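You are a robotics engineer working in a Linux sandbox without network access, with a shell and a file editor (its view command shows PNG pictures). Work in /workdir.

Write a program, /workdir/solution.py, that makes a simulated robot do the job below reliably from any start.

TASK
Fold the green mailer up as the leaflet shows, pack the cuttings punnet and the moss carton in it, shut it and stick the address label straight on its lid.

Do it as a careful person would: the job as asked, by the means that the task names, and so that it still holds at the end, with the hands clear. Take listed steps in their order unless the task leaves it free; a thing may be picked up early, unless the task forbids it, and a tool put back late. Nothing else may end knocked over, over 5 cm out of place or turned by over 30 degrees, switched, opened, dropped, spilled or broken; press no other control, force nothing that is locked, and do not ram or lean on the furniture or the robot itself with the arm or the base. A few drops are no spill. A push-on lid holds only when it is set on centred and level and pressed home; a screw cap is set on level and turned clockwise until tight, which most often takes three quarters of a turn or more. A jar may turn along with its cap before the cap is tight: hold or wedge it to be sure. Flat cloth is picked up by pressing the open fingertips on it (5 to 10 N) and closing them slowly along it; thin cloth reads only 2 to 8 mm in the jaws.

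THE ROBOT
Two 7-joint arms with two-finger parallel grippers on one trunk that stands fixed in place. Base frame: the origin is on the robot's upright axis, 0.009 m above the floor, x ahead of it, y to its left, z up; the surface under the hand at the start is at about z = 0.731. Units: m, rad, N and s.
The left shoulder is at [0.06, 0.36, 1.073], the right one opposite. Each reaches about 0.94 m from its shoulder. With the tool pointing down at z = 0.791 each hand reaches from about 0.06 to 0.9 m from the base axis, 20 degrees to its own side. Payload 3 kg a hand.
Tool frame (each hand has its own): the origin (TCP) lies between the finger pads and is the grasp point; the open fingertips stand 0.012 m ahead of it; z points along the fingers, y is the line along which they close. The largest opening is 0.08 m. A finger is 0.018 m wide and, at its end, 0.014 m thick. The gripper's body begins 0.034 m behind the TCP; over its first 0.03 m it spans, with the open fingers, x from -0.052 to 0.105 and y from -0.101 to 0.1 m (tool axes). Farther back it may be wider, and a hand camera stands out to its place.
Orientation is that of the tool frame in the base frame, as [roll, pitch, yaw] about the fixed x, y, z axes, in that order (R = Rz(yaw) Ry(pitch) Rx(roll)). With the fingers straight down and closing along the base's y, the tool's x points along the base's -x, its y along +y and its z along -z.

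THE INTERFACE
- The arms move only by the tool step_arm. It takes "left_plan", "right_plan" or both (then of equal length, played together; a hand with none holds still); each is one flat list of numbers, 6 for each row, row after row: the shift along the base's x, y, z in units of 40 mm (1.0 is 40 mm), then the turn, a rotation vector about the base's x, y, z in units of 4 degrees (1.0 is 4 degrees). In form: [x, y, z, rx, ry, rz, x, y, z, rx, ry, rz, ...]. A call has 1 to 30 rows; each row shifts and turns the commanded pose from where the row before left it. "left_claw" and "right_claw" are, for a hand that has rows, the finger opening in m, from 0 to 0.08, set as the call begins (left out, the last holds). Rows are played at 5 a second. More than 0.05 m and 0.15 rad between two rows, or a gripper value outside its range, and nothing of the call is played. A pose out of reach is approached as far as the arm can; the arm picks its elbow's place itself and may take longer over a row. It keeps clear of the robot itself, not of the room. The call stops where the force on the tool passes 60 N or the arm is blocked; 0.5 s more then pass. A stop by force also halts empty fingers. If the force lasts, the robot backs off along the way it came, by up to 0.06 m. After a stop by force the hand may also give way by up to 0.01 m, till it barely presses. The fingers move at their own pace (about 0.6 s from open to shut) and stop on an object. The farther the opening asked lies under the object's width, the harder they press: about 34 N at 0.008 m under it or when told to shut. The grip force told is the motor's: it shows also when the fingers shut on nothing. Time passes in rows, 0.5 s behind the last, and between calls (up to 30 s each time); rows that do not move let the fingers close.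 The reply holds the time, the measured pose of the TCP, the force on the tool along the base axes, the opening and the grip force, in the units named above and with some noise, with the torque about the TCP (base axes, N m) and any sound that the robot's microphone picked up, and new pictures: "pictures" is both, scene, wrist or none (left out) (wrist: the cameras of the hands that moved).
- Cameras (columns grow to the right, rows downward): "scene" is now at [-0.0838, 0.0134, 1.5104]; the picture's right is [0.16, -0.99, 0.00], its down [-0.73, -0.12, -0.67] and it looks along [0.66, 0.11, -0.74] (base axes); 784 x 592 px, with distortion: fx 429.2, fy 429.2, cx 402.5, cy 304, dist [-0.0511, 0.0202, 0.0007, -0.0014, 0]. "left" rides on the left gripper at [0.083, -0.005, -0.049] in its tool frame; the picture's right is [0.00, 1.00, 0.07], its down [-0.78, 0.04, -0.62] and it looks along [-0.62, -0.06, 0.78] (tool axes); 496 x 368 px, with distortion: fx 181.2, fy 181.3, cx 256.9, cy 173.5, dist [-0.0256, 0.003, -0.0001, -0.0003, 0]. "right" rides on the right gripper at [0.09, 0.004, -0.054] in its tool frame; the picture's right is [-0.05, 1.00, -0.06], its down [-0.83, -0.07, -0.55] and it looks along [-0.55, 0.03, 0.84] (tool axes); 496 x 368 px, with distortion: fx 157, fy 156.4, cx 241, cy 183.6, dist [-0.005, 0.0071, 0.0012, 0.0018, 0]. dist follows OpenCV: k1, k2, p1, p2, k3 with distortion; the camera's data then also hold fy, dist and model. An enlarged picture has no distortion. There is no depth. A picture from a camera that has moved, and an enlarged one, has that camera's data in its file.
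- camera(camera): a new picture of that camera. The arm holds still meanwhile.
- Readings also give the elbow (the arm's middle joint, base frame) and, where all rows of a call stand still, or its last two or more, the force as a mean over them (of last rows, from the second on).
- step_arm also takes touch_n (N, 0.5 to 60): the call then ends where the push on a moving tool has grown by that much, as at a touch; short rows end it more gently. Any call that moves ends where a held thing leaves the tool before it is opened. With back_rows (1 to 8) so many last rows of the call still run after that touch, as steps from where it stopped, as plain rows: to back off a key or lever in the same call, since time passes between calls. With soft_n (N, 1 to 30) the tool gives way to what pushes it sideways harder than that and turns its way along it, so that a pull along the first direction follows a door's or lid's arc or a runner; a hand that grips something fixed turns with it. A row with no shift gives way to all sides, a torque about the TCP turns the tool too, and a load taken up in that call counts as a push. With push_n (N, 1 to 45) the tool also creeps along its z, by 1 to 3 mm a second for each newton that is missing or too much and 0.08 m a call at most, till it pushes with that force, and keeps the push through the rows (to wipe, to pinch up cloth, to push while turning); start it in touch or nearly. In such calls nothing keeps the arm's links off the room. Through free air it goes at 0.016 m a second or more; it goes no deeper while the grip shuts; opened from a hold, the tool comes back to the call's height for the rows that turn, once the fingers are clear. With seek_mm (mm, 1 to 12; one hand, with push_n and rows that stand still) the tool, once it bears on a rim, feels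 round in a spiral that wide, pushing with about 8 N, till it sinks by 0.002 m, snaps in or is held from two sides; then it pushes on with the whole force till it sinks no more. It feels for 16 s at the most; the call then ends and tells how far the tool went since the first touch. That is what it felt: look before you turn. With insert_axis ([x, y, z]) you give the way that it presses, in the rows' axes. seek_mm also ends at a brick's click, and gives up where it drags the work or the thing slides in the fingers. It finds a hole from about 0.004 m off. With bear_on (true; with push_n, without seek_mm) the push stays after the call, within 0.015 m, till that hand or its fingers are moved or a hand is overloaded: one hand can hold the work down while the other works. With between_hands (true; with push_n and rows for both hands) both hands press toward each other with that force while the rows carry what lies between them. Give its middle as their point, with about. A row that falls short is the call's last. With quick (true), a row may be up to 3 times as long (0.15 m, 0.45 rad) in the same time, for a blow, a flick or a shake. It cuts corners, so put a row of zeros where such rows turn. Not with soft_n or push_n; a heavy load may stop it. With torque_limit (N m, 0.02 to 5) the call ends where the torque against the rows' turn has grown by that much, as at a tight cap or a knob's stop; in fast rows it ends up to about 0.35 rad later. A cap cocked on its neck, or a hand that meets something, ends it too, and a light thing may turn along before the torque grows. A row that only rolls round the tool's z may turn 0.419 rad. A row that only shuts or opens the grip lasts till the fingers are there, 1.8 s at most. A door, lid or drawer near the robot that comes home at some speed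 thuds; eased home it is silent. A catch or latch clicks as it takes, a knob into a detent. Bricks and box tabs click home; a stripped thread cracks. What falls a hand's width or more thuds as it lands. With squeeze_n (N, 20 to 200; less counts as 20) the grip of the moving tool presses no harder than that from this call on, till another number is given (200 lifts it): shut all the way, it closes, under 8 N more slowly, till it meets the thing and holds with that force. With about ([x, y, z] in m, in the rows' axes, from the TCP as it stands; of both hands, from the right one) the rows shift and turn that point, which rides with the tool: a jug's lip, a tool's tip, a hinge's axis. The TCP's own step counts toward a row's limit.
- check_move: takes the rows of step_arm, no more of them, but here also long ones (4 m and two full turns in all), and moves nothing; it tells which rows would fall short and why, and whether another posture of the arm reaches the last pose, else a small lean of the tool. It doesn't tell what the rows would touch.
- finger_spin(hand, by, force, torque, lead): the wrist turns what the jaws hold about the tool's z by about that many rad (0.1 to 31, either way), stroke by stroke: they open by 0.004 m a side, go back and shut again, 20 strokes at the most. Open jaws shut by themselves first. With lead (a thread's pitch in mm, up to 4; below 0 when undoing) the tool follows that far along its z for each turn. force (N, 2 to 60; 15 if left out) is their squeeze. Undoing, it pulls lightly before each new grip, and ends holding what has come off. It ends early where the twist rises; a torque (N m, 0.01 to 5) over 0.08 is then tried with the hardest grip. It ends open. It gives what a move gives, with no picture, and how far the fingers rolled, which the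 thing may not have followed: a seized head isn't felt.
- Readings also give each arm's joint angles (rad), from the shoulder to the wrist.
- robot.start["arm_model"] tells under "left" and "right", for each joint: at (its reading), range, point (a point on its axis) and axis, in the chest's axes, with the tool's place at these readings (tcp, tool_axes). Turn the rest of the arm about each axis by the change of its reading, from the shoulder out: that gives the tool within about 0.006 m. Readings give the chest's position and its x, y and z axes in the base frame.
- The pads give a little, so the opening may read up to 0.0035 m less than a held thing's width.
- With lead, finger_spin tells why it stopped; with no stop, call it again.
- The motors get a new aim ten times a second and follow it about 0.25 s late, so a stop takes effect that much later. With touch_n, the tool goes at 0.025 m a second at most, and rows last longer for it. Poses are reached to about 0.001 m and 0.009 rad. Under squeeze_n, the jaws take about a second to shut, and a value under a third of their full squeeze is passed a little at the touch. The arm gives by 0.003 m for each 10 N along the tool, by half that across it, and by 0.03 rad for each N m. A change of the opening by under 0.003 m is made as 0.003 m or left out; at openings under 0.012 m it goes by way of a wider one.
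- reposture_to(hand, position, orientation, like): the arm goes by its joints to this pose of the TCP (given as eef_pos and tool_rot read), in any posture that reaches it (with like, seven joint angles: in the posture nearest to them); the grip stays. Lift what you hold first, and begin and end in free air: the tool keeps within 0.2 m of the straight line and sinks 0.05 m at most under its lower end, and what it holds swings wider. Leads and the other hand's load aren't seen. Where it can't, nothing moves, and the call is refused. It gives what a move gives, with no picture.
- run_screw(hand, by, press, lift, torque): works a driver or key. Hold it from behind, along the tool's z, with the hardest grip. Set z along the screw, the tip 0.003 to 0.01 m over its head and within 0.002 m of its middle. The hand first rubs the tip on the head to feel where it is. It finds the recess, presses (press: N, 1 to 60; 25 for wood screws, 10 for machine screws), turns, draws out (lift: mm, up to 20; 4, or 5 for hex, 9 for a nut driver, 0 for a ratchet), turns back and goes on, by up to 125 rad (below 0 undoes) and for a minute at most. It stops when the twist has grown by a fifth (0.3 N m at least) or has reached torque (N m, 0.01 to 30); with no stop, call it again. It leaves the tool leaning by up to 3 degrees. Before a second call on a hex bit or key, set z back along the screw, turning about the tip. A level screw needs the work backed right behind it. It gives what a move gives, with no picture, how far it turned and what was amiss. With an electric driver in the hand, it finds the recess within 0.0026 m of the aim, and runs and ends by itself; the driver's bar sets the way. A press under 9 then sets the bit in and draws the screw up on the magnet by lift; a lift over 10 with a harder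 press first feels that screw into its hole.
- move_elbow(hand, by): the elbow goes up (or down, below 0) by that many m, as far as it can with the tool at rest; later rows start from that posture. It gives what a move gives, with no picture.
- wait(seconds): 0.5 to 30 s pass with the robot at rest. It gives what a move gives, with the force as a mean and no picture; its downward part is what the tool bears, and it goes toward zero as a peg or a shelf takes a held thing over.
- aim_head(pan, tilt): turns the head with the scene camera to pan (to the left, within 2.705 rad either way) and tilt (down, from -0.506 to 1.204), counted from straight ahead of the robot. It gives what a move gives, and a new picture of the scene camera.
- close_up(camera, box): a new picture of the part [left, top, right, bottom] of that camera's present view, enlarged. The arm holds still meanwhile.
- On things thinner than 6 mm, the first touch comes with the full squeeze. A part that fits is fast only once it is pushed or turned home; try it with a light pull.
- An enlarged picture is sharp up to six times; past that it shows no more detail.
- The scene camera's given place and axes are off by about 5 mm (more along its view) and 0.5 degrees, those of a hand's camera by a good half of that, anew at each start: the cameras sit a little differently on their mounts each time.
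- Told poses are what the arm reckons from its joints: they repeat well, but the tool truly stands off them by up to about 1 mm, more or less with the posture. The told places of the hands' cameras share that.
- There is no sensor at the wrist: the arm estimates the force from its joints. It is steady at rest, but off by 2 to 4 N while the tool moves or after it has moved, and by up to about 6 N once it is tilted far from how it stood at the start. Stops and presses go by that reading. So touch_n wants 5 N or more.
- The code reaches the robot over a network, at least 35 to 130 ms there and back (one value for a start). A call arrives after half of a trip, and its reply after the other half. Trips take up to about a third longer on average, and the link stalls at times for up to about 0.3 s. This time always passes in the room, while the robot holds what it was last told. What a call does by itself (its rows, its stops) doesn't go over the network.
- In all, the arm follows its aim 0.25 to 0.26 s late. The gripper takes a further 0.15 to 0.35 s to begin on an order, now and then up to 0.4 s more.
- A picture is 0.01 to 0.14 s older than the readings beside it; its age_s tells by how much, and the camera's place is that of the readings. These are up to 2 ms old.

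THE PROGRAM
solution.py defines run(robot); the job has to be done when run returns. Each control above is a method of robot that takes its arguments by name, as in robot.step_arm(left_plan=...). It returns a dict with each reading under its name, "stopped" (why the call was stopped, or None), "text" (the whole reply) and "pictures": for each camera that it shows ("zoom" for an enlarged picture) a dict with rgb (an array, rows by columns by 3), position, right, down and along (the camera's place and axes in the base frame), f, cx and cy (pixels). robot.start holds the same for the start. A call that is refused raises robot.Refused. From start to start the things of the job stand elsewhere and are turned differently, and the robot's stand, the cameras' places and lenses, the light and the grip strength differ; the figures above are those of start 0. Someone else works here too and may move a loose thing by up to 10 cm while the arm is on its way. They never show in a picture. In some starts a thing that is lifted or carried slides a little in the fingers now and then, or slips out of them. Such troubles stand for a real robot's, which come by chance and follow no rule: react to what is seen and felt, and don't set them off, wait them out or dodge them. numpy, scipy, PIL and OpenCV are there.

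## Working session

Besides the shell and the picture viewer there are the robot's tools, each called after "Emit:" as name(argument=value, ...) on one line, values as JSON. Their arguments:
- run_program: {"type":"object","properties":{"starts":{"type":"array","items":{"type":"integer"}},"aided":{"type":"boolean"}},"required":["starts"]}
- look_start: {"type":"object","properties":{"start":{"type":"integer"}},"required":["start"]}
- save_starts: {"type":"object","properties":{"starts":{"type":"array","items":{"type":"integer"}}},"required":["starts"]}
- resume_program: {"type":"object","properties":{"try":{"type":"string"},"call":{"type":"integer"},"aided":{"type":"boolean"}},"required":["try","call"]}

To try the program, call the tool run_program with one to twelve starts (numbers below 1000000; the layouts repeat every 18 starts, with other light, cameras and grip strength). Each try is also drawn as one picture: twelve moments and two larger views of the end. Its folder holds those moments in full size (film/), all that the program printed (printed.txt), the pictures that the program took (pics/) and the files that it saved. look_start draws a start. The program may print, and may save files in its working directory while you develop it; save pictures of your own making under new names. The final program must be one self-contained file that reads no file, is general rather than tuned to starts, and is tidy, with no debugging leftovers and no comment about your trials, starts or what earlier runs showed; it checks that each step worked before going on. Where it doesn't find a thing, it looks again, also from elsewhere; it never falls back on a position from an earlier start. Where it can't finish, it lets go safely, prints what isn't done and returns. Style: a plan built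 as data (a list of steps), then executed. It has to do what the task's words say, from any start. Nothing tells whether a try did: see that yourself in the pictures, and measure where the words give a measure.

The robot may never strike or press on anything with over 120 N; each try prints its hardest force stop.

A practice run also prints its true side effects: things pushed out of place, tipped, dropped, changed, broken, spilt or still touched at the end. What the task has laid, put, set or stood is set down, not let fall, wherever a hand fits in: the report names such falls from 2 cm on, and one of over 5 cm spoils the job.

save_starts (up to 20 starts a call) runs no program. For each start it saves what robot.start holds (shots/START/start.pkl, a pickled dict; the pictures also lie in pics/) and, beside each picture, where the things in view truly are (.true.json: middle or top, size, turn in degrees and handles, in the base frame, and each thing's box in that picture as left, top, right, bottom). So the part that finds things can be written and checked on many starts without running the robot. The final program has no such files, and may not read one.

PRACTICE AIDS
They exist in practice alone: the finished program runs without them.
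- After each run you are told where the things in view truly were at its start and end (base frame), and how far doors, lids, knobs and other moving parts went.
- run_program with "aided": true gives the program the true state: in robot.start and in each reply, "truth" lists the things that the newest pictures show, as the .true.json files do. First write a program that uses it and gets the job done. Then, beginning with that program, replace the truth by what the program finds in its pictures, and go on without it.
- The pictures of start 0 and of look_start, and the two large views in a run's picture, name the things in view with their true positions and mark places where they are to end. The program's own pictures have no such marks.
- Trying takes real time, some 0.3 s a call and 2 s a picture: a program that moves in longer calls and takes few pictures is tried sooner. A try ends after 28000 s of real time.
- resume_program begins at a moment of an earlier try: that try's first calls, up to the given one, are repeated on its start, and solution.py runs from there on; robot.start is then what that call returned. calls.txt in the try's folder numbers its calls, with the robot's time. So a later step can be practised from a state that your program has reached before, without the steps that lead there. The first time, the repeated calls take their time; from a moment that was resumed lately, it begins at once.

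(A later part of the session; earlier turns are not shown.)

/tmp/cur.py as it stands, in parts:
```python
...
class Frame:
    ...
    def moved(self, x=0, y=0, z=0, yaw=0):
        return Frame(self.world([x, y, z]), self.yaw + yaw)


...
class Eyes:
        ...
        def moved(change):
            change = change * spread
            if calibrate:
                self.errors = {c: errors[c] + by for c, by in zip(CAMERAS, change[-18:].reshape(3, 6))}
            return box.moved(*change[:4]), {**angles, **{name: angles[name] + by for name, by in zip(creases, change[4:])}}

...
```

```bash
cd /workdir && cat src/d_job.py src/f_plan.py
```

```text
# ---------------------------------------------------------------- the state of the job

FINGER = 13.3
FRONT = -90
SHOULDER = {'left': Frame([60, 360, 1073], 0), 'right': Frame([60, -360, 1073], 0)}
EASY_REACH = 750
WITHIN_REACH = Frame([560, 0, 735], 0), (340, 640)


def outward(hand):
    """The azimuth of the mailer's end on this hand's side."""
    return 90 - 90 * SIDE[hand]


def relaxed(hand, place, axes):
    """The upright pose nearest to this one in which the arm is not stretched."""
    out = (place - SHOULDER[hand].origin) * [1, 1, 0]
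    return place - max(0, np.linalg.norm(out) - EASY_REACH) * unit(out), upright(hand, axes)


class Job:
    """What is known of the table, of the things on it, of the mailer's creases and of how a hand holds the mailer."""

    def __init__(self, robot):
        self.robot, self.arms, self.eyes = robot, Arms(robot, robot.start), Eyes(robot)
        self.box = self.bench = self.station = self.packing = self.hold = None
        self.angles = dict.fromkeys(list(PANELS)[1:], 0.0)
        self.loose = 'front wall', 'back wall', 'lid', 'tuck flap'
        self.places, self.mishaps = {}, 0

    def shapes(self, *names):
        return [(self.places[name], outline) for name in names for outline, _ in LOOKS[name].shapes]

    def stretch(self, hand):
        """How much this hand has to lean toward its shoulder to reach the mailer, from 0 to 1."""
        return np.interp(gap(self.box, SHOULDER[hand]), [660, 760], [0, 1])

    def park(self, hand, camera=None, jaws=None):
        """Takes the hand up and out to its own side of the mailer, upright, and rolls it there for what it does next."""
        arms, box = self.arms, self.box
        x, y, z = box.local(arms.aim[hand][0])
        out = relaxed(hand, box.world([SIDE[hand] * max(SIDE[hand] * x, 250), y, max(z, 150)]), arms.aim[hand][1])
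        arms.go(hand, raised(arms.aim[hand], max(0, 110 - z)), out)
        goal = box.pose(SIDE[hand] * 250, 0, 150, tool(outward(hand) if camera is None else camera))
        arms.go(hand, *arms.flight(hand, goal), jaws=jaws)
        arms.untwist(hand)

    def stand_aside(self, *hands):
        """Lifts the hands out of each other's way and out of the scene camera's view of the table."""
        for hand in hands:
            place, axes = self.arms.aim[hand]
            self.arms.go(hand, relaxed(hand, vec(*place[:2], max(place[2], 1000)), axes))
            self.arms.go(hand, *self.arms.flight(hand, (vec(500, -SIDE[hand] * 440, 1110), tool(180))), jaws=80)
            self.arms.untwist(hand)

    def let_go(self, hand):
        """Opens the fingers if they may be on the card, and draws them back."""
        arms = self.arms
        if 1 < arms.opening(hand) and (arms.opening(hand) < 20 or arms.readings[hand + '_grasp_force'] > 5):
            arms.grip(hand, min(arms.opening(hand) + 25, 80))
        clear = raised(arms.pose(hand), 5)
        arms.go(hand, clear, backed(clear, 42), speed=STEADY)

    def take_hold(self, how=None, hand=None):
        """Has this hand hold the mailer in this way, or no hand at all."""
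        if self.hold and self.hold != (how, hand):
            holder, self.hold = self.hold[1], None
            self.let_go(holder)
        if how and not self.hold:
            how(self, hand)
            self.hold = how, hand

    def views(self, area):
        """Pictures of the area: from the head as it stands, from the head turned to it, and from a hand above it."""
        yield self.eyes.take('scene')
        x, y, z = area.origin - self.eyes.take('scene').place
        self.robot.aim_head(pan=float(np.arctan2(y, x)), tilt=float(min(np.arctan2(-z, np.hypot(x, y)), 1.2)))
        yield self.eyes.take('scene')
        hand = 'left' if area.origin[1] >= 0 else 'right'
        self.stand_aside(*HANDS)
        self.arms.go(hand, *self.arms.flight(hand, (area.origin + [-60, 0, 330], tool(180))))
        picture = self.eyes.take(hand)
        self.stand_aside(hand)
        yield picture

    def search(self, name, area, extent):
        for picture in self.views(area):
            place = self.eyes.find(picture, name, area, extent)
            if place:
                return place
        raise Trouble('the %s is nowhere to be seen' % name)

    def search_table(self, name):
        self.places[name] = self.search(name, self.bench.frame.moved(600, 180), (400, 175))

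    def look(self, worked=None, states=({},)):
        """Measures the mailer's place and creases.

        worked gives the range in which to seek each crease that was just bent, and states the ways in which
        several creases may stand together.
        """
        eyes, pictures = self.eyes, [self.eyes.take(camera) for camera in CAMERAS]
        box, angles = self.box, dict(self.angles)
        for stride in (0, 20):
            for step in (stride, stride / 2, stride / 4) if stride else ():
                steps = np.arange(-6, 7) * step
                for moves in (grid(steps, steps).reshape(-1, 2), np.outer(steps, [0, 0, 0, 1 / 3])):
                    box = max((box.moved(*move) for move in moves), key=lambda frame: eyes.cover(pictures, frame, angles))
            angles = max(({**angles, **state} for state in states), key=lambda bends: eyes.cover(pictures, box, bends))
            for crease, ends in 2 * list((worked or {}).items()):
                angles = max(({**angles, crease: angle} for angle in sweep(*ends, 3)),
                             key=lambda bends: eyes.cover(pictures, box, bends) + eyes.cut(pictures, box, bends, crease))
            leeway = {'frame': (6, 6, 0.01, 3), **{crease: 1.5 + abs(angle) / 30 for crease, angle in angles.items()}}
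            frame, fitted, agreement = eyes.fit(pictures, box, angles, leeway)
            if agreement > 0.4:
                self.box, self.angles = frame, {**angles, **{crease: fitted[crease] for crease in self.loose}}
                return
        raise Trouble('the mailer does not look as it should')

    def check(self, crease, least, most=180):
        if not least <= self.angles[crease] <= most:
            raise Trouble('the %s stands at %.0f degrees' % (crease, self.angles[crease]))


# ---------------------------------------------------------------- getting ready

ITEMS = ('punnet', 'carton')
BLANK = rim(*[panel[3] for panel in PANELS.values()])
OPEN_BOX = [oblong(-92, 92, -56, 56), oblong(-82, 82, 0, 175)]
OPEN_FINGERS = rim(oblong(-11, 11, -54, 54))


def survey(job):
    """Finds the mailer, feels the table's height through it, and maps the table with what stands on it."""
    arms, eyes = job.arms, job.eyes
    job.stand_aside(*HANDS)
    box = job.search('mailer', *WITHIN_REACH)
    pictures = [eyes.take('scene')]
    box, _, _ = eyes.fit(pictures, box, job.angles, {'frame': (20, 20, 5, 3)})
    for camera in (215, 35):
        arms.go('left', *arms.flight('left', (box.world([0, 30, 170]), tool(camera))))
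        pictures.append(eyes.take('left'))
    box, _, _ = eyes.fit(pictures, box, job.angles, {'frame': (20, 20, 15, 3)})
    arms.go('left', (box.world([0, 30, 18]), tool(camera)), jaws=40)
    box = Frame([*box.origin[:2], arms.touch_down('left', 35)[0][2] - CARD], box.yaw)
    job.stand_aside('left')
    job.box, _, agreement = eyes.fit(pictures, box, job.angles, {'frame': (10, 10, 0.01, 2)}, calibrate=True)
    if agreement < 0.5:
        raise Trouble('the pictures of the flat mailer do not agree')
    table = eyes.table(pictures[0], job.box.world([0, 40, 0]))
    job.places = {name: job.search(name, table.moved(650, 180), (350, 175)) for name in ('feeder', *ITEMS)}
    job.bench = Bench(eyes, eyes.take('scene'), table, {'mailer': job.box, **job.places})


def choose_places(job):
    """Picks where to fold, with the front wall over the table's edge, and where to pack, within the right hand's reach."""
    bench = job.bench
    high, low = bench.clearance(job.shapes('feeder')), bench.clearance(job.shapes('feeder', *ITEMS))
    presses, low_reach, open_box = oblong(-162, 162, -42, 42), rim(*LOW_REACH), rim(*OPEN_BOX)

    def merit(frame):
        overhang = 114.5 - bench.inset(frame, [(62, 0)])[0]
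        cramp = min(gap(frame.moved(x, -45), SHOULDER['left']) for x in (-70, -160, -250))
        stretch = gap(frame.moved(80, -20), SHOULDER['right'])
        musts = high(frame, HIGH_REACH) - 12, bench.inset(frame, presses).min() - 16, overhang - 24, 775 - stretch
        return (10 * np.minimum(musts, 0).sum() + 2 * min(cramp, 320) + 0.4 * min(low(frame, low_reach), 8)
                - 0.3 * max(stretch, 590) - abs(frame.yaw - bench.frame.yaw) - 0.5 * abs(overhang - 38))

    job.station = job.packing = max((bench.frame.moved(x, y, 0, yaw) for x in range(165, 340, 5)
                                     for y in range(64, 104, 4) for yaw in range(-10, 6, 2)), key=merit)
    while gap(job.packing, SHOULDER['right']) > 690:
        further = job.packing.moved(5)
        if high(further, open_box) < 15 or bench.inset(further, OPEN_BOX[0]).min() < -15:
            break
        job.packing = further


def best_grip(room, place, rolls, offsets):
    """Where on a thing (x, y, z, yaw in its frame) the right hand has most room for its body; the first roll is preferred."""
    def merit(grip):
        hand = place.moved(*grip)
        strain = abs(hand.yaw - ROLL_MIDDLE['right'])
        return (min(room(hand, HAND_BODY), 16) - abs(grip[0]) / 5 - abs(wrapped(grip[3] - rolls[0], 0, 180)) / 10
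                - strain / 100 - 10 * max(0, strain - ROLL_RANGE))

    return max(((x, 0, 0, wrapped(place.yaw + roll + flip, ROLL_MIDDLE['right']) - place.yaw)
                for x in offsets for roll in rolls for flip in (0, 180)), key=merit)


def grasp_frame(room, place):
    return place.moved(*best_grip(room, place, [0], range(-20, 21, 5)))


def hover(job, name, over):
    """Brings the right hand above the thing till its camera shows the thing there; over gives the hand's frame."""
    arms = job.arms
    for _ in range(5):
        expected = job.places[name]
        above = over(expected).pose(0, 0, 100, tool(0))
        arms.go('right', raised(arms.aim['right'], max(0, above[0][2] - arms.aim['right'][0][2])), jaws=76)
        arms.go('right', *arms.flight('right', above))
        found = job.eyes.find(job.eyes.take('right'), name, expected, (120, 120))
        if found is None:
            job.stand_aside('right')
            job.search_table(name)
        else:
            job.places[name] = found
            if gap(found, expected) < 15:
                return found
    raise Trouble('the %s is not where it was seen' % name)


def slide(job, hand, frames, height, press, jaws):
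    """Presses the open fingertips on a flat thing of this height and takes it through these frames, or till it sticks."""
    arms, room = job.arms, job.bench.clearance(job.shapes('feeder'))

    def touching(frame):
        """Close by the feeder, the hand leans away from it."""
        lean = np.interp(room(frame, HAND_BODY), [-8, 4], [-18, 0]) * np.sign(frame.local(job.places['feeder'].origin)[0])
        return frame.pose(0, 0, height + 9 * abs(heading(lean)[1]), tool(0, lean))

    poses = [touching(frame) for frame in frames]
    arms.go(hand, *arms.flight(hand, frames[0].pose(0, 0, 120, tool(0))), raised(poses[0], 50), jaws=jaws)
    arms.go(hand, raised(poses[0], 8), speed=STEADY)
    depth = poses[0][0][2] - arms.touch_down(hand, 20)[0][2] + press
    arms.go(hand, raised(poses[0], -depth), speed=SLOW)
    arms.go(hand, *[raised(pose, -depth) for pose in poses], speed=STEADY / 2, touch_n=14 + 2 * press)
    arms.go(hand, raised(arms.aim[hand], 55), speed=STEADY)
    arms.go(hand, frames[-1].pose(0, 0, 130, tool(0)))


def make_room(job, name, flat=True):
    """Slides the thing to the nearest place that is open to the hand, and out of the folding's way while the mailer is flat."""
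    bench, outline = job.bench, rim(LOOKS[name].shapes[0][0])
    feeder, others = job.shapes('feeder'), job.shapes('feeder', *(set(ITEMS) - {name}))
    box = [(job.packing if flat else job.box, part) for part in OPEN_BOX]
    high_now = high_later = bench.clearance(feeder + box)
    low_now = low_later = beside = bench.clearance(others + box)
    if flat:
        high_now, beside = bench.clearance(feeder), bench.clearance(others)
        low_now = bench.clearance(others + [(job.box, panel[3]) for panel in PANELS.values()])
        low_later = bench.clearance(others + box + [(job.station, part) for part in LOW_REACH])

    def room(place):
        grasp = grasp_frame(high_later, place)
        return min(high_later(grasp, HAND_BODY) - 6, beside(grasp, OPEN_FINGERS), low_later(place, outline),
                   bench.inset(place, outline).min() + 10)

    def pressing(place):
        return best_grip(high_now, place, *(([90, 0], [0]) if flat else ([90, 0, 45, 135], [0, -25, 25])))

    def toll(place, grip):
        hand = place.moved(*grip)
        tight = min(low_now(place, outline), high_now(hand, HAND_BODY), bench.inset(place, outline).min() + 10)
        return max(0, 10 - tight) + max(0, abs(hand.yaw - ROLL_MIDDLE['right']) - ROLL_RANGE)

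    for _ in range(7):
        if room(job.places[name]) >= 0:
            return
        start = hover(job, name, lambda place: place.moved(*pressing(place)))
        grip = pressing(start)
        places = route(start, lambda place: toll(place, grip), lambda place: 10 - room(place), 10, 5)
        jaws = 56 if abs(heading(grip[3])[1]) > 0.9 and not grip[0] else 14
        slide(job, 'right', [place.moved(*grip) for place in places], LOOKS[name].height, 3, jaws)
        job.places[name] = places[-1]
        hover(job, name, lambda place: place.moved(*pressing(place)))
    raise Trouble('the %s does not slide out of the way' % name)


def bring_to_edge(job):
    """Turns and slides the flat mailer to the folding place, stroke by stroke, pressing on one of its outer walls."""
    arms, bench, station = job.arms, job.bench, job.station
    high, low = bench.clearance(job.shapes('feeder')), bench.clearance(job.shapes('feeder', *ITEMS))

    def toll(frame, grip):
        hand = frame.moved(*grip)
        tight = min(low(frame, BLANK), high(hand, HAND_BODY) - 5, bench.inset(hand, OPEN_FINGERS).min())
        return max(0, 15 - tight) + max(0, -30 - bench.inset(frame, BLANK).min()) / 50

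    def awkward(x):
        """A wall is best pressed well inside the table, and not so near the shoulder that the wrist comes straight."""
        wall = job.box.moved(x)
        return abs(bench.frame.local(wall.origin)[1] - 160) + x / 20 + np.clip(400 - gap(wall, SHOULDER['left']), 0, 60)

    def find_again():
        try:
            job.look()
        except Trouble:
            job.stand_aside('left')
            job.box = job.search('mailer', job.box, (300, 300))

    job.stand_aside('right')
    for _ in range(20):
        box, by = job.box, wrapped(station.yaw - job.box.yaw)
        if astray(box, station) < 6:
            return
        x = min((-120, 120), key=awkward)
        grip = x, 0, 0, wrapped(box.yaw, ROLL_MIDDLE['left'] - np.clip(by / 2, -30, 30), 180) - box.yaw
        arms.go('left', *arms.flight('left', box.moved(*grip).pose(0, 0, 130, tool(0))))
        find_again()
        if astray(job.box, box) > 8:
            continue
        places = route(box, lambda frame: toll(frame, grip), lambda frame: 1.3 * (astray(frame, station) - 18), 15, 6)
        hands = [place.moved(*grip) for place in (*places, Frame(station.origin, wrapped(station.yaw, places[-1].yaw)))]
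        stroke = list(itertools.takewhile(
            lambda hand: abs(hand.yaw - ROLL_MIDDLE['left']) <= ROLL_RANGE and abs(hand.yaw - hands[0].yaw) <= 65, hands))
        slide(job, 'left', stroke, CARD, 6, 72)
        job.box = stroke[-1].moved(yaw=-grip[3]).moved(-x)
        find_again()
    raise Trouble('the flat mailer does not follow the fingers')


def tune_cameras(job):
    """Measures how the cameras sit, from views of the flat mailer at the folding place."""
    arms, eyes, pictures = job.arms, job.eyes, []
    for camera in (35, 125, 215):
        arms.go('left', *arms.flight('left', (job.box.world([0, 30, 150]), tool(camera))), jaws=80)
        pictures.append(eyes.take('left'))
    job.stand_aside('left')
    pictures.append(eyes.take('scene'))
    for hand, camera in (('left', None), ('right', FRONT), ('right', None)):
        job.park(hand, camera)
        pictures.append(eyes.take(hand))
    errors = dict(eyes.errors)
    box, _, agreement = eyes.fit(pictures, job.box, job.angles, {'frame': (10, 10, 0.01, 2)}, calibrate=True)
    if agreement < 0.6:
        eyes.errors = errors
        raise Trouble('the pictures of the flat mailer do not agree')
    job.box = box


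# ---------------------------------------------------------------- the plan

# A step: what it is called, what does it with which arguments, and how which hand holds the mailer meanwhile.
Step = namedtuple('Step', 'name action arguments hold', defaults=[(), ()])
PLAN = [
    Step('find the things', survey),
    Step('choose where to work', choose_places),
    Step('make room at the punnet', make_room, ['punnet']),
    Step('make room at the carton', make_room, ['carton']),
    Step('bring the mailer to the edge', bring_to_edge),
    Step('tune the cameras', tune_cameras),
    Step('crease the front and back walls', crease_walls, ['right'], (hold_base, 'left')),
    Step('put the creased mailer in place', put_back, ['right'], (hold_flap, 'right')),
    Step('raise the back wall', raise_wall, ['left', 'back wall'], (hold_flap, 'right')),
    Step('raise the front wall', raise_wall, ['right', 'front wall'], (hold_flap, 'left')),
    Step('put the walled mailer in place', put_back, ['left'], (hold_flap, 'left')),
    Step('fold the right ears in', fold_ears, ['right'], (hold_flap, 'left')),
    Step('fold the left ears in', fold_ears, ['left'], (hold_flap, 'right')),
    Step('set the back wall upright', right_back_wall, ['left'], (hold_flap, 'right')),
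    Step('roll the right wall in', roll_side, ['right'], (hold_front, 'left')),
    Step('roll the left wall in', roll_side, ['left'], (hold_front, 'right')),
    Step('fold the left wing', fold_wing, ['left'], (hold_front, 'right')),
    Step('put the box in place', put_back, ['right'], (hold_front, 'right')),
    Step('fold the right wing', fold_wing, ['right'], (hold_end, 'left')),
    Step('draw the box near', draw_near, ['left']),
    Step('fold the tuck flap', open_lid, ['right'], (hold_end, 'left')),
    Step('pack the punnet', pack, ['right', 'punnet'], (hold_end, 'left')),
    Step('pack the carton', pack, ['right', 'carton'], (hold_end, 'left')),
    Step('shut the lid', shut_lid, ['right']),
    Step('set the box clear', set_clear, ['left']),
    Step('stick the label on', stick_label, ['left']),
    Step('press the label down', press_label, ['left']),
]
TRIES = 4


def withdraw(job):
    """Lets go of the mailer with the working hand, then with the holding one, and takes both out of the way.

    Before the folding has begun they go straight up, since the room beside the mailer is not known then.
    """
    hands = (OTHER[job.hold[1]], job.hold[1]) if job.hold else HANDS
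    low = [hand for hand in hands if job.box and job.box.local(job.arms.aim[hand][0])[2] < 240]
    moves = [job.let_go, job.park] if job.hold or job.angles['front wall'] > 20 else [job.let_go]
    job.hold = None
    for move, hand in [*itertools.product(moves, low), *itertools.product([job.stand_aside], hands)]:
        try:
            move(hand)
        except (Trouble, job.robot.Refused) as trouble:
            print('The %s hand is hindered: %s' % (hand, trouble))


def attempt(job, step):
    """Does the step. After a mishap the hands withdraw and begin it again, more slowly."""
    job.arms.pace, job.arms.heard = 1, ''
    for job.mishaps in range(TRIES):
        try:
            if job.mishaps and step.hold and hold_end not in step.hold:
                recover(job, *step.hold)
            job.take_hold(*step.hold)
            step.action(job, *step.arguments)
            return True
        except (Trouble, job.robot.Refused) as trouble:
            print('Could not %s: %s' % (step.name, trouble))
            job.arms.pace = 0.35
            withdraw(job)
    return False


def run(robot):
    job = Job(robot)
    for index, step in enumerate(PLAN):
        if not attempt(job, step):
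            print('Not done: ' + ', '.join(left.name for left in PLAN[index:]) + '.')
            return
    job.stand_aside(*HANDS)
    print('The mailer is folded, packed, shut and labelled.')
```

```bash
cd /workdir && cat src/a_motion.py; cat build.sh; cat dev/set.py; cat dev/dryall.sh
```

```text
"""Fold the mailer, pack the punnet and the carton in it, shut it and label it.

Lengths are in mm and angles in degrees; the robot's own units appear only where it is called.
The mailer's frame has its origin under the middle of the base, x to the right and y toward the lid.
A hand's pose is the middle of its fingertips' ends, with the tool's axes.
"""
import heapq
import itertools
import re
from collections import namedtuple
from contextlib import suppress

import cv2
import numpy as np
from scipy import ndimage
from scipy.optimize import least_squares
from scipy.spatial.transform import Rotation

HANDS = ('left', 'right')
SIDE = {'left': -1, 'right': 1}
OTHER = {'left': 'right', 'right': 'left'}
ROLL_MIDDLE, ROLL_RANGE = {'left': 125, 'right': -100}, 120
TIP_AHEAD = 12.0
FAST, STEADY, SLOW = 220, 60, 15


class Trouble(Exception):
    """A step did not have the effect that it should have."""


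# ---------------------------------------------------------------- geometry

def vec(*values):
    return np.array(values, float)


def unit(v):
    return np.asarray(v, float) / np.linalg.norm(v)


def heading(angle):
    return vec(np.cos(np.radians(angle)), np.sin(np.radians(angle)))


def azimuth(v):
    return np.degrees(np.arctan2(v[1], v[0]))


def wrapped(angle, middle=0, period=360):
    return (angle - middle + period / 2) % period + middle - period / 2


def turn(axis, angle):
    return Rotation.from_euler(axis, angle, degrees=True).as_matrix()


def spin(vector):
    return cv2.Rodrigues(np.radians(vec(*vector)))[0]


def spin_of(matrix):
    return Rotation.from_matrix(matrix).as_rotvec(degrees=True)


def sweep(first, last, step=6):
    return np.linspace(first, last, int(abs(last - first) / step) + 2)


def tool(camera, lean_x=0, lean_y=0):
    """Axes of a tool that points down, its camera at this azimuth and its wrist leaning toward +x and +y."""
    return turn('x', -lean_y) @ turn('y', lean_x) @ turn('z', camera) @ np.diag([1.0, -1.0, -1.0])


def upright(hand, axes):
    """The same tool with its lean taken out, as far as the wrist can roll."""
    camera = azimuth(Rotation.align_vectors([[0, 0, -1]], [axes[:, 2]])[0].apply(axes[:, 0].copy()))
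    return tool(ROLL_MIDDLE[hand] + np.clip(wrapped(camera - ROLL_MIDDLE[hand], -40 * SIDE[hand]), -ROLL_RANGE, ROLL_RANGE))


def shifted(pose, by):
    return pose[0] + by, pose[1]


def raised(pose, by):
    return shifted(pose, vec(0, 0, by))


def backed(pose, by):
    return shifted(pose, -by * pose[1][:, 2])


class Frame:
    """A level frame."""

    def __init__(self, origin, yaw):
        self.origin, self.yaw = np.array(origin, float), float(yaw)
        self.axes = turn('z', self.yaw)

    def world(self, points):
        return self.origin + np.asarray(points, float) @ self.axes.T

    def local(self, points):
        return (np.asarray(points, float) - self.origin) @ self.axes

    def pose(self, x, y, z, axes):
        return self.world([x, y, z]), self.axes @ axes

    def moved(self, x=0, y=0, z=0, yaw=0):
        return Frame(self.world([x, y, z]), self.yaw + yaw)


# ---------------------------------------------------------------- the arms

class Arms:
    """Moves the hands through poses and keeps track of where they are aimed."""

    def __init__(self, robot, readings):
        self.robot, self.readings = robot, readings
        self.heard, self.pace = '', 1
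        self.resync()

    def resync(self):
        self.aim = {hand: self.pose(hand) for hand in HANDS}

    def pose(self, hand):
        axes = Rotation.from_euler('xyz', self.readings[hand + '_tool_rot']).as_matrix()
        return 1000 * vec(*self.readings[hand + '_eef_pos']) + TIP_AHEAD * axes[:, 2], axes

    def opening(self, hand):
        return 1000 * self.readings[hand + '_opening']

    def wait(self, seconds):
        self.readings = self.robot.wait(seconds=seconds)

    def rows(self, paths, speed):
        """Cuts the hands' paths into rows, so that they pass their poses together."""
        poses = {hand: [self.aim[hand]] for hand in paths}
        row_length, row_turn = min(speed, FAST * self.pace) / 5, 8 * self.pace
        for i in range(max(map(len, paths.values()))):
            legs = {}
            for hand, path in paths.items():
                (place, axes), goal = poses[hand][-1], path[min(i, len(path) - 1)]
                legs[hand] = place, axes, goal[0] - place, spin_of(goal[1] @ axes.T)
            count = max(max(np.linalg.norm(shift) / row_length, np.linalg.norm(twist) / row_turn, 0.1)
                        for _, _, shift, twist in legs.values())
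            for part in np.linspace(0, 1, int(np.ceil(count - 1e-6)) + 1)[1:]:
                for hand, (place, axes, shift, twist) in legs.items():
                    poses[hand].append((place + part * shift, spin(part * twist) @ axes))
        return poses

    def move(self, paths, speed=FAST, jaws=None, carrying=False, **options):
        """Plays the paths. Tells whether a touch ended them; any stop also ends the other hand's press."""
        while any(paths.values()):
            poses = self.rows(paths, speed)
            call = {hand + '_claw': opening / 1000 for hand, opening in (jaws or {}).items()}
            for hand in paths:
                part = [backed(pose, TIP_AHEAD) for pose in poses[hand][:31]]
                call[hand + '_plan'] = [float(value) for a, b in zip(part, part[1:])
                                        for value in (*(b[0] - a[0]) / 40, *spin_of(b[1] @ a[1].T) / 4)]
            self.readings = self.robot.step_arm(**call, **options)
            self.aim.update({hand: poses[hand][:31][-1] for hand in paths})
            stop, text, played = self.readings['stopped'], self.readings['text'], 31
            self.heard += text + '\n'
            if stop:
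                self.resync()
                if 'left the tool' in stop and not carrying:
                    row = re.search(r'row (\d+)', stop)
                    played = int(row.group(1)) if row else len(part) - 1
                elif 'touch_n' in options and 'limit' not in stop and 'left the tool' not in stop:
                    return True
                else:
                    raise Trouble(stop)
            short = re.search(r'(\w+) hand out of reach.*?\(row (\d+): (.*?); short by (\S+) m and (\S+) rad', text)
            if short:
                hand, row, reason, metres, radians = short.groups()
                played = int(row) + 1
                self.aim.update({each: poses[each][played - 1] for each in paths}, **{hand: self.pose(hand)})
                if float(metres) > 0.008 or float(radians) > 0.08:
                    raise Trouble('the %s hand falls short, as %s' % (hand, reason))
            paths = {hand: poses[hand][played:] for hand in paths}
        return False

    def go(self, hand, *path, speed=FAST, jaws=None, **options):
        return self.move({hand: path}, speed, None if jaws is None else {hand: jaws}, **options)

    def grip(self, hand, opening, **options):
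        self.go(hand, *[self.aim[hand]] * 4, jaws=opening, **options)
        return self.opening(hand)

    def flight(self, hand, goal):
        """A straight path between upright poses on which the wrist rolls the way round that its joint allows."""
        ends = [np.r_[place, wrapped(azimuth(axes[:, 0]), ROLL_MIDDLE[hand])] for place, axes in (self.aim[hand], goal)]
        change = ends[1] - ends[0]
        count = int(max(np.linalg.norm(change[:3]) / 43, abs(change[3]) / 7.9)) + 2
        return [(end[:3], tool(end[3])) for end in np.linspace(*ends, count)[1:]]

    def untwist(self, hand):
        """Brings the elbow back over the line from the shoulder to the hand; from farther out, a leaning wrist flips over."""
        joints, twist = vec(*self.readings[hand + '_joint angles']), -0.2 * SIDE[hand]
        if abs(joints[2] - twist) > 0.1 or abs(joints[4]) > 0.7:
            like = [joints[0] + joints[2] - twist, 0.2, twist, joints[3], 0, 0.7, joints[6] + joints[4]]
            place, axes = backed(self.aim[hand], TIP_AHEAD)
            with suppress(self.robot.Refused):
                self.readings = self.robot.reposture_to(hand=hand, position=(place / 1000).tolist(), like=like,
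                                                        orientation=Rotation.from_matrix(axes).as_euler('xyz').tolist())
                self.aim[hand] = self.pose(hand)

    def touch_down(self, hand, depth):
        """Lowers the hand till it touches something, and gives its pose there."""
        if not self.go(hand, raised(self.aim[hand], -depth), speed=10, touch_n=6):
            raise Trouble('the %s hand felt nothing under it' % hand)
        return self.pose(hand)
cd /workdir; cat src/[a-f]_*.py > final.py; if [ "$1" = final ]; then cp final.py solution.py; else cat final.py src/x_test.py src/dev.py > solution.py; fi
"""python3 dev/set.py [first=N last=N from=RUN_startS fix=0 tries=N]: builds the dev solution; prints the call to resume from."""
import sys,os,pickle,re
o=dict(a.split('=') for a in sys.argv[1:]); os.system('sh /workdir/build.sh'); s=open('/workdir/solution.py').read(); st=None; first=int(o.get('first',0))
if 'from' in o:
    d=[d for d in pickle.load(open('/workdir/runs/%s/data.pkl'%o['from'],'rb')) if d['kind']=='state' and d['index']==int(o.get('was',first))][0]; st=d['state']; print('resume',o['from'],'call',d['n'],d['step'])
s=s.replace('FIRST, LAST, STATE = 0, 99, None','FIRST, LAST, STATE = %d, %s, %r\nTRIES = %s'%(first,o.get('last',99),st,o.get('tries','TRIES'))).replace('FIX = True','FIX = %s'%bool(int(o.get('fix',1))))
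s=s.replace('TRACE = ()','TRACE = [%s]'%o.get('trace',''))
s=s.replace('JOINTS = ()','JOINTS = [%s]'%o.get('joints',''))
s=s.replace('WITHDRAW = 0','WITHDRAW = %s'%o.get('withdraw',0))
open('/workdir/solution.py','w').write(s)
python3 /workdir/dev/dry.py ${1:-all} 2>&1 | grep -v "slide" | sed 's/ x1[0-9][0-9]//; s/ rep[lr]*//; s/^\([0-9]*\) station.*/L\1/' | grep -v ':$' | sed 's/ the / /; s/ and back walls//' | cut -c1-140 | tr '\n' ' ' | sed 's/  */ /g'; echo
```

```bash
cd /workdir && time DRIFT=14,3 sh dev/dryall.sh all; cat src/dev.py | sed -n 120,205p
```

```text
L0 L1 L2 stick label on: feeder(8,cam) L3 L4 make room at carton: feeder(4,block) L5 make room at punnet: feeder(7,block) 12s cpu put creased mailer in place: feeder(5,pilot) L6 make room at punnet: feeder(9,block) put creased mailer in place: feeder(7,pilot) fold right ears in: feeder(11,wrist) L7 L8 stick label on: feeder(7,cam) L9 pack punnet: feeder(11,body) L10 L11 L12 bring mailer to the edge: feeder(6,body) put creased mailer in place: feeder(10,pilot) pack punnet: feeder(6,body) L13 L14 make room at carton: feeder(9,block) L15 put creased mailer in place: feeder(1,cam) fold right ears in: feeder(9,wrist) L16 make room at punnet: feeder(8,cam) stick label on: near(0.008,wrist/body) L17 make room at punnet: feeder(5,body) pack punnet: wall(4,body) 
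            self.box = Frame([*1000 * vec(*t['centre'][:2]), self.box.origin[2]], t['yaw']); out += '!'
    for k in self.angles:
        now = T[k]['now'] if k in DEV['fresh'] else self.angles[k]
        bad = abs(now - self.angles[k]) > 6 and 'top' not in k and 'inner' not in k
        if bad or abs(now - DEV['was'].get(k, 0)) > 4:
            DEV['was'][k] = now; out += ' %s=%.0f' % (short(k), now) + ('(%.0f)' % self.angles[k] if bad else '' if k in DEV['fresh'] else '?')
        if bad and FIX:
            self.angles[k] = now
    log('  look %03d %.2f' % (DEV['pic'] - 2, DEV['agree']), out, 'FAILED' if failed else '')
    if failed and not (FIX and T):
        raise failed


def attempt(job, step):
    i = PLAN.index(step)
    if not FIRST <= i <= LAST:
        return True
    if i == FIRST and STATE:
        s = STATE; F = lambda p: p and Frame(*p)
        job.box, job.station, job.packing, job.angles = F(s['box']), F(s['station']), F(s['packing']), s['angles']
        job.loose = job.loose[2 * (job.angles['right inner wall'] == 90):]
        job.places = {k: F(v) for k, v in s['places'].items()}; job.eyes.errors = {k: vec(*v) for k, v in s['errors'].items()}
        job.hold = s['hold'] and (globals()[s['hold'][0]], s['hold'][1]); job.arms.aim = {h: (vec(*a[0]), vec(*a[1])) for h, a in s['aim'].items()}
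        job.bench = Bench.__new__(Bench); job.bench.frame = F(s['table']); job.bench.clutter = cv2.imdecode(np.frombuffer(s['clutter'], np.uint8), 0)
    DEV['step'], DEV['index'], DEV['job'] = step.name, i, job
    if (i == FIRST or i in (11, 15)) and WITHDRAW:
        if WITHDRAW == 3:
            h = job.hold[1]; p, a = job.arms.aim[h]; job.arms.go(h, job.box.moved(-20, 40, 0, -9).pose(*job.box.local(p), job.box.axes.T @ a), speed=30)
        job.arms.resync() if WITHDRAW == 1 else None; job.arms.pace = .35; withdraw(job)
        if WITHDRAW > 1:
            try: recover(job, *step.hold)
            except Trouble as t: log('RECOVER', t)
    log('STEP', i, step.name, '| before:', *DEV['fmax'].values()); DEV['fmax'] = {h: 0 for h in HANDS}
    if job.bench:
        keep('state', index=i, state=dict(box=plain(job.box), station=plain(job.station), packing=plain(job.packing), angles={k: round(float(v), 1) for k, v in job.angles.items()},
             places={k: plain(v) for k, v in job.places.items()}, errors={k: v.round(4).tolist() for k, v in job.eyes.errors.items()}, hold=job.hold and (job.hold[0].__name__, job.hold[1]),
             aim={h: (a[0].tolist(), a[1].tolist()) for h, a in job.arms.aim.items()}, table=plain(job.bench.frame), clutter=cv2.imencode('.png', job.bench.clutter)[1].tobytes()))
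    return _attempt(job, step)


_go = Arms.go


def dev_go(self, hand, *path, **kw):
    if DEV.get('index') in TRACE and DEV['index'] < 5 and kw.get('speed') == STEADY and len(path) > 3:
        for i in range(0, len(path), 3):
            _go(self, hand, *path[i:i + 3], **kw)
    else:
        return _go(self, hand, *path, **kw)


Arms.go = dev_go
_withdraw = withdraw


def withdraw(job):
    was, DEV['index'] = DEV['index'], -1
    _withdraw(job)
    DEV['index'] = was


def dev_rode(self, before, after, frame, points):
    first = before.project(frame.world(level(points)), self.errors[before.camera])
    views = sample(before.rgb, first), sample(after.rgb, first), self.top_view(after, frame, points)
    c = np.corrcoef([(view - view.mean(axis=(0, 1))).ravel() for view in views])[0]
    log('  rode', before.data['file'], c[1:].round(2), *[(DEV['job'].box.local(1000 * vec(*DEV['T'][k]['centre'])).round(), DEV['T'][k].get('tilt')) for k in ('cuttings punnet', 'moss carton') if k in DEV['fresh']])
    return _rode(self, before, after, frame, points)


_rode, Eyes.rode_along = Eyes.rode_along, dev_rode
Eyes.find, Job.look, Eyes.fit = dev_find, dev_look, dev_fit
_print = print


def print(*a, **kw):
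    _print(*a, **kw)
    if not kw:
        log('!!', *a)


def run(robot):
    robot = Listen(robot)
    if STATE:
        robot.r.start.update(robot.wait(seconds=0.5))
    _run(robot)
    log('END')
real	1m21.558s
user	2m37.048s
sys	0m0.694s
```

```bash
cd /workdir && cat > src/x_test.py <<'EOF'


_fetch = fetch


def fetch(job, hand, name, seat):
    _fetch(job, hand, name, seat.moved({'punnet': 7, 'carton': -11}[name]))
EOF
python3 dev/set.py first=21 last=23 from=075_start149 fix=0; sed -n 1,120p src/dev.py
```

```text
resume 075_start149 call 444 pack the punnet


# ======================================================== dev hooks
import pickle, time
FIX = True
TRACE = ()
JOINTS = ()
WITHDRAW = 0
FIRST, LAST, STATE = 0, 99, None
NAMES = {'mailer': 'green mailer', 'punnet': 'cuttings punnet', 'carton': 'moss carton', 'feeder': 'address label', 'label': 'address label'}
DEV = {'T': {}, 'fresh': set(), 'n': 0, 'pic': 0, 'data': [], 'was': {}, 't': 0, 'fmax': {h: 0 for h in HANDS}}


def log(*a):
    with open('log.txt', 'a') as f:
        print('%d %.0fs' % (DEV['n'], DEV['t']), *a, file=f)


Arms.force = lambda self, hand: vec(*self.readings[hand + '_force'])


def short(k):
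    return ''.join(w[0] for w in k.split())


class Listen:
    def __init__(self, robot):
        self.r = robot

    def __getattr__(self, name):
        f = getattr(self.r, name)
        if name in ('start', 'Refused'):
            return f

        def call(**kw):
            DEV['n'] += 1
            r = f(**kw)
            DEV['t'] = r.get('time_s', DEV['t'])
            if name == 'step_arm':
                DEV['fresh'] = set()
                for h in HANDS:
                    DEV['fmax'][h] = max(DEV['fmax'][h], round(np.linalg.norm(r[h + '_force'])))
            for t in r.get('truth') or []:
                k = t['name'].replace('green mailer ', ''); DEV['T'][k] = t; DEV['fresh'].add(k)
            if r.get('pictures'):
                DEV['pic'] += 1
                for c, p in r['pictures'].items():
                    p['file'] = '%03d_%s' % (DEV['pic'], c)
            for l in r.get('text', '').split('\n'):
                if re.search('heard|out of reach|stopped', l) and 'as was asked' not in l:
                    log('  >', l[:300 if 'reach' in l else 70])
            if DEV.get('index') in JOINTS and name in ('step_arm', 'reposture_to'):
                log('  q', name[:4], *[np.round(r[h + '_joint angles'], 2) for h in HANDS if h + '_plan' in kw or kw.get('hand') == h])
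            job = DEV.get('job')
            if name in ('step_arm', 'wait') and DEV.get('index') in TRACE:
                h = DEV['hand'] = 'right' if 'right_plan' in kw else 'left' if 'left_plan' in kw else DEV.get('hand', 'right')
                now = Arms(None, r); DEV['fresh'] = set()
                for c in (h, OTHER[h]):
                    self.camera(camera=c)
                T, out = DEV['T'], ''
                for k, n in (('green mailer', 'box'), ('cuttings punnet', 'P'), ('moss carton', 'C'), ('address label', 'L')):
                    if k in DEV['fresh'] and (n == 'box' or DEV['index'] > 20):
                        v = np.r_[job.box.local(1000 * vec(*T[k]['centre'])), wrapped(T[k]['yaw'] - job.box.yaw), T[k].get('tilt', 0)].round().astype(int)
                        if np.abs(v - DEV['was'].get(k, v * (n != 'box'))).max() > 1:
                            out += ' %s=%s' % (n, ','.join(map(str, v))); DEV['was'][k] = v
                        DEV['was'].setdefault(k, v)
                for k in job.angles:
                    if k in DEV['fresh'] and abs(T[k]['now'] - DEV['was'].get(k, 0)) > 2.5:
                        DEV['was'][k] = T[k]['now']; out += ' %s=%.0f' % (short(k), T[k]['now'])
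                j = lambda v: ','.join('%d' % round(x) for x in v)
                log('p%d' % (DEV['pic'] - 1), h[0], j(job.box.local(now.pose(h)[0])), 'g%.0f' % now.opening(h), 'F' + j(now.force(h) @ job.box.axes), 'o' + j(now.force(OTHER[h]) @ job.box.axes) + out)
            return r
        return call


def plain(f):
    return f and (f.origin.round(2).tolist(), round(f.yaw, 2))


def keep(kind, **kw):
    DEV['data'].append(dict(kind=kind, n=DEV['n'], step=DEV.get('step'), T={k: dict(v) for k, v in DEV['T'].items()}, fresh=set(DEV['fresh']), **kw))
    pickle.dump(DEV['data'], open('data.pkl', 'wb'))


_find, _look, _fit, _attempt, _run = Eyes.find, Job.look, Eyes.fit, attempt, run


def dev_fit(self, pictures, box, angles, leeway, calibrate=False):
    before = dict(self.errors)
    r = _fit(self, pictures, box, angles, leeway, calibrate)
    DEV['agree'] = r[2]
    if calibrate:
        keep('calib', files=[p.data['file'] for p in pictures], box=plain(box), errors=before)
        t = DEV['T'].get('green mailer')
        log('  calib %.2f' % r[2], t and ((r[0].origin - 1000 * vec(*t['centre'][:2], t['foot_top_z'][0])).round(1), round(wrapped(r[0].yaw - t['yaw']), 1)))
    return r


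def dev_find(self, picture, name, area, extent, *a, **kw):
    f, t = _find(self, picture, name, area, extent, *a, **kw), DEV['T'].get(NAMES[name])
    keep('find', file=picture.data['file'], name=name, area=plain(area), extent=extent, errors=dict(self.errors), found=plain(f))
    log('  find', name, picture.data['file'], bool(f),
        *((f.local(1000 * vec(*t['centre']))[:2].round(), round(wrapped(t['yaw'] - f.yaw, 0, 180))) if f and t else ()))
    return f


def dev_look(self, worked=None, states=({},)):
    prior, angles, failed = plain(self.box), dict(self.angles), None
    try:
        _look(self, worked, states)
    except Trouble as e:
        failed = e
    keep('look', files=['%03d_%s' % (DEV['pic'] - 2 + i, c) for i, c in enumerate(CAMERAS)], box=prior, angles=angles, worked=worked, states=states, errors=dict(self.eyes.errors))
    T, out = DEV['T'], ''
    if 'green mailer' in DEV['fresh']:
        t = T['green mailer']
        d, dy = self.box.local(1000 * vec(*t['centre']))[:2], wrapped(t['yaw'] - self.box.yaw)
        out = 'd=%.1f,%.1f,%.1f%s' % (*d, dy, ' tilt%d' % t['tilt'] if t['tilt'] else '')
        if FIX and (np.abs(d).max() > 2.5 or abs(dy) > 1.5):
            self.box = Frame([*1000 * vec(*t['centre'][:2]), self.box.origin[2]], t['yaw']); out += '!'
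```

Emit:
resume_program(try="075_start149", call=444, aided=true)

```text
start 149: the program ran to its end; ended at 990 s after 105 calls; force stops 0; side effects: none; picture: runs/078_start149/film.png
truly, at the start (base frame, m): green mailer middle [0.608, 0.361, 0.736], turned -168.0 degrees; cuttings punnet middle [0.576, 0.036, 0.745], turned -162.0 degrees; green mailer inside top [0.609, 0.357, 0.737], turned -168.0 degrees; moss carton middle [0.51, -0.251, 0.743], turned -84.0 degrees; address label middle [0.543, -0.083, 0.81], turned -71.0 degrees; green mailer right outer wall middle [0.491, 0.336, 0.736], turned to -0.0 degrees (shut 90.0, open 0.0); green mailer right front ear middle [0.486, 0.418, 0.736], turned to -0.0 degrees (shut 90.0, open 0.0); green mailer front wall middle [0.591, 0.442, 0.736], turned to 0.0 degrees (shut 90.0, open 0.0); label feeder middle [0.586, -0.068, 0.772], turned -71.0 degrees; green mailer right wall top middle [0.457, 0.328, 0.736], turned to -0.0 degrees (shut 90.0, open 0.0); green mailer right back ear middle [0.52, 0.259, 0.736], turned to 0.0 degrees (shut 90.0, open 0.0); green mailer back wall middle [0.626, 0.28, 0.736], turned to -0.0 degrees (shut 90.0, open 0.0); green mailer right inner wall middle [0.424, 0.321, 0.736], turned to -0.0 degrees (shut 90.0, open 0.0); green mailer left front ear middle [0.696, 0.464, 0.736], turned to -0.0 degrees (shut 90.0, open 0.0); green mailer left outer wall middle [0.725, 0.387, 0.736], turned to -0.0 degrees (shut 90.0, open 0.0); green mailer right lid wing middle [0.545, 0.179, 0.736], turned to 0.0 degrees (shut 90.0, open 0.0)
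truly, at the end (base frame, m): address label middle [0.543, -0.083, 0.81], turned -71.0 degrees; clear pane middle [0.507, -0.448, 0.79], turned -116.0 degrees; clear pane middle [0.47, -0.43, 0.79], turned -116.0 degrees; clear pane middle [0.54, -0.464, 0.79], turned -116.0 degrees; clear pane middle [0.572, -0.48, 0.79], turned -116.0 degrees; corner post middle [0.648, -0.487, 0.801], turned -107.0 degrees; corner post middle [0.659, -0.452, 0.801], turned -107.0 degrees; corner post middle [0.638, -0.522, 0.801], turned -107.0 degrees; green mailer left wall top middle [0.481, 0.274, 0.799], turned to 90.1 degrees (shut 90.0, open 0.0); corner post middle [0.67, -0.417, 0.801], turned -107.0 degrees; pane holder middle [0.521, -0.455, 0.747], turned -116.0 degrees; green mailer left outer wall middle [0.481, 0.277, 0.768], turned to 89.6 degrees (shut 90.0, open 0.0); green mailer left lid wing middle [0.481, 0.262, 0.774], turned to 98.4 degrees (shut 90.0, open 0.0); green mailer left inner wall middle [0.48, 0.27, 0.768], turned to 89.2 degrees (shut 90.0, open 0.0); post holder middle [0.654, -0.469, 0.748], turned -107.0 degrees; green mailer lid middle [0.474, 0.189, 0.797], turned to 91.5 degrees (shut 90.0, open 0.0)
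truly, parts that move: green mailer right outer wall turns from 90 (shut) to 0 (open) degrees: -0 at the start, -1.8 to 90.4 on the way, 89.6 at the end; green mailer right front ear turns from 90 (shut) to 0 (open) degrees: -0 at the start, -11.1 to 149.9 on the way, 89.4 at the end; green mailer front wall turns from 90 (shut) to 0 (open) degrees: 0 at the start, 0 to 141.8 on the way, 89.2 at the end; green mailer right wall top turns from 90 (shut) to 0 (open) degrees: -0 at the start, -0.3 to 91.8 on the way, 91.5 at the end; green mailer right back ear turns from 90 (shut) to 0 (open) degrees: 0 at the start, -23.2 to 153.4 on the way, 89.4 at the end; green mailer back wall turns from 90 (shut) to 0 (open) degrees: -0 at the start, -0 to 146.1 on the way, 91.2 at the end; green mailer right inner wall turns from 90 (shut) to 0 (open) degrees: -0 at the start, -0 to 107.3 on the way, 87.9 at the end; green mailer left front ear turns from 90 (shut) to 0 (open) degrees: -0 at the start, -11.1 to 153.8 on the way, 89.4 at the end
The mailer is folded, packed, shut and labelled.
```

```bash
cd /workdir && cat runs/078_start149/log.txt
```

```text
1 810s STEP 21 pack the punnet | before: 0 0
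4 812s   find punnet 001_right True [ 1. -0.] 0
16 836s   rode 002_right [0.48 0.59] (array([ 6.,  2., 14.]), 0) (array([443.,  70.,   8.]), 0)
19 840s   find punnet 004_right True [-1.  1.] 1
24 849s   find punnet 005_right True [-2.  0.] 0
29 854s   look 006 0.82 d=1.2,-0.3,0.2 fw=89 bw=89 l=-54 tf=67 lfe=90 lbe=90 low=90 lwt=90 liw=89 llw=98 rfe=89? rbe=89? row=90? rwt=90? riw=90? rlw=94? 
29 854s STEP 22 pack the carton | before: 16 5
32 858s   find carton 009_right True [5. 1.] 0
45 884s   rode 010_right [0.43 0.7 ] (array([-1.,  1., 13.]), 0) (array([-5.,  0., 33.]), 0)
48 887s   find carton 012_right True [ 3. -1.] 0
57 900s   rode 013_right [0.45 0.71] (array([-1.,  1., 13.]), 0) (array([ 3., -1., 33.]), 0)
60 903s   find carton 015_right True [ 4. -0.] 0
66 908s   look 016 0.79 d=1.0,-1.2,0.3 
66 908s STEP 23 shut the lid | before: 17 4
74 921s   look 019 0.80 d=-0.3,-0.8,0.1 rlw=99 
99 975s   look 022 0.82 d=0.7,0.4,-0.5 l=92 tf=88 
105 990s !! The mailer is folded, packed, shut and labelled.
105 990s END
```

```bash
cd /workdir && : > src/x_test.py && python3 dev/set.py fix=0 && python3 -c "import ast;ast.parse(open('solution.py').read())" && awk 'length>128' final.py | wc -l
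```

```text
0
```

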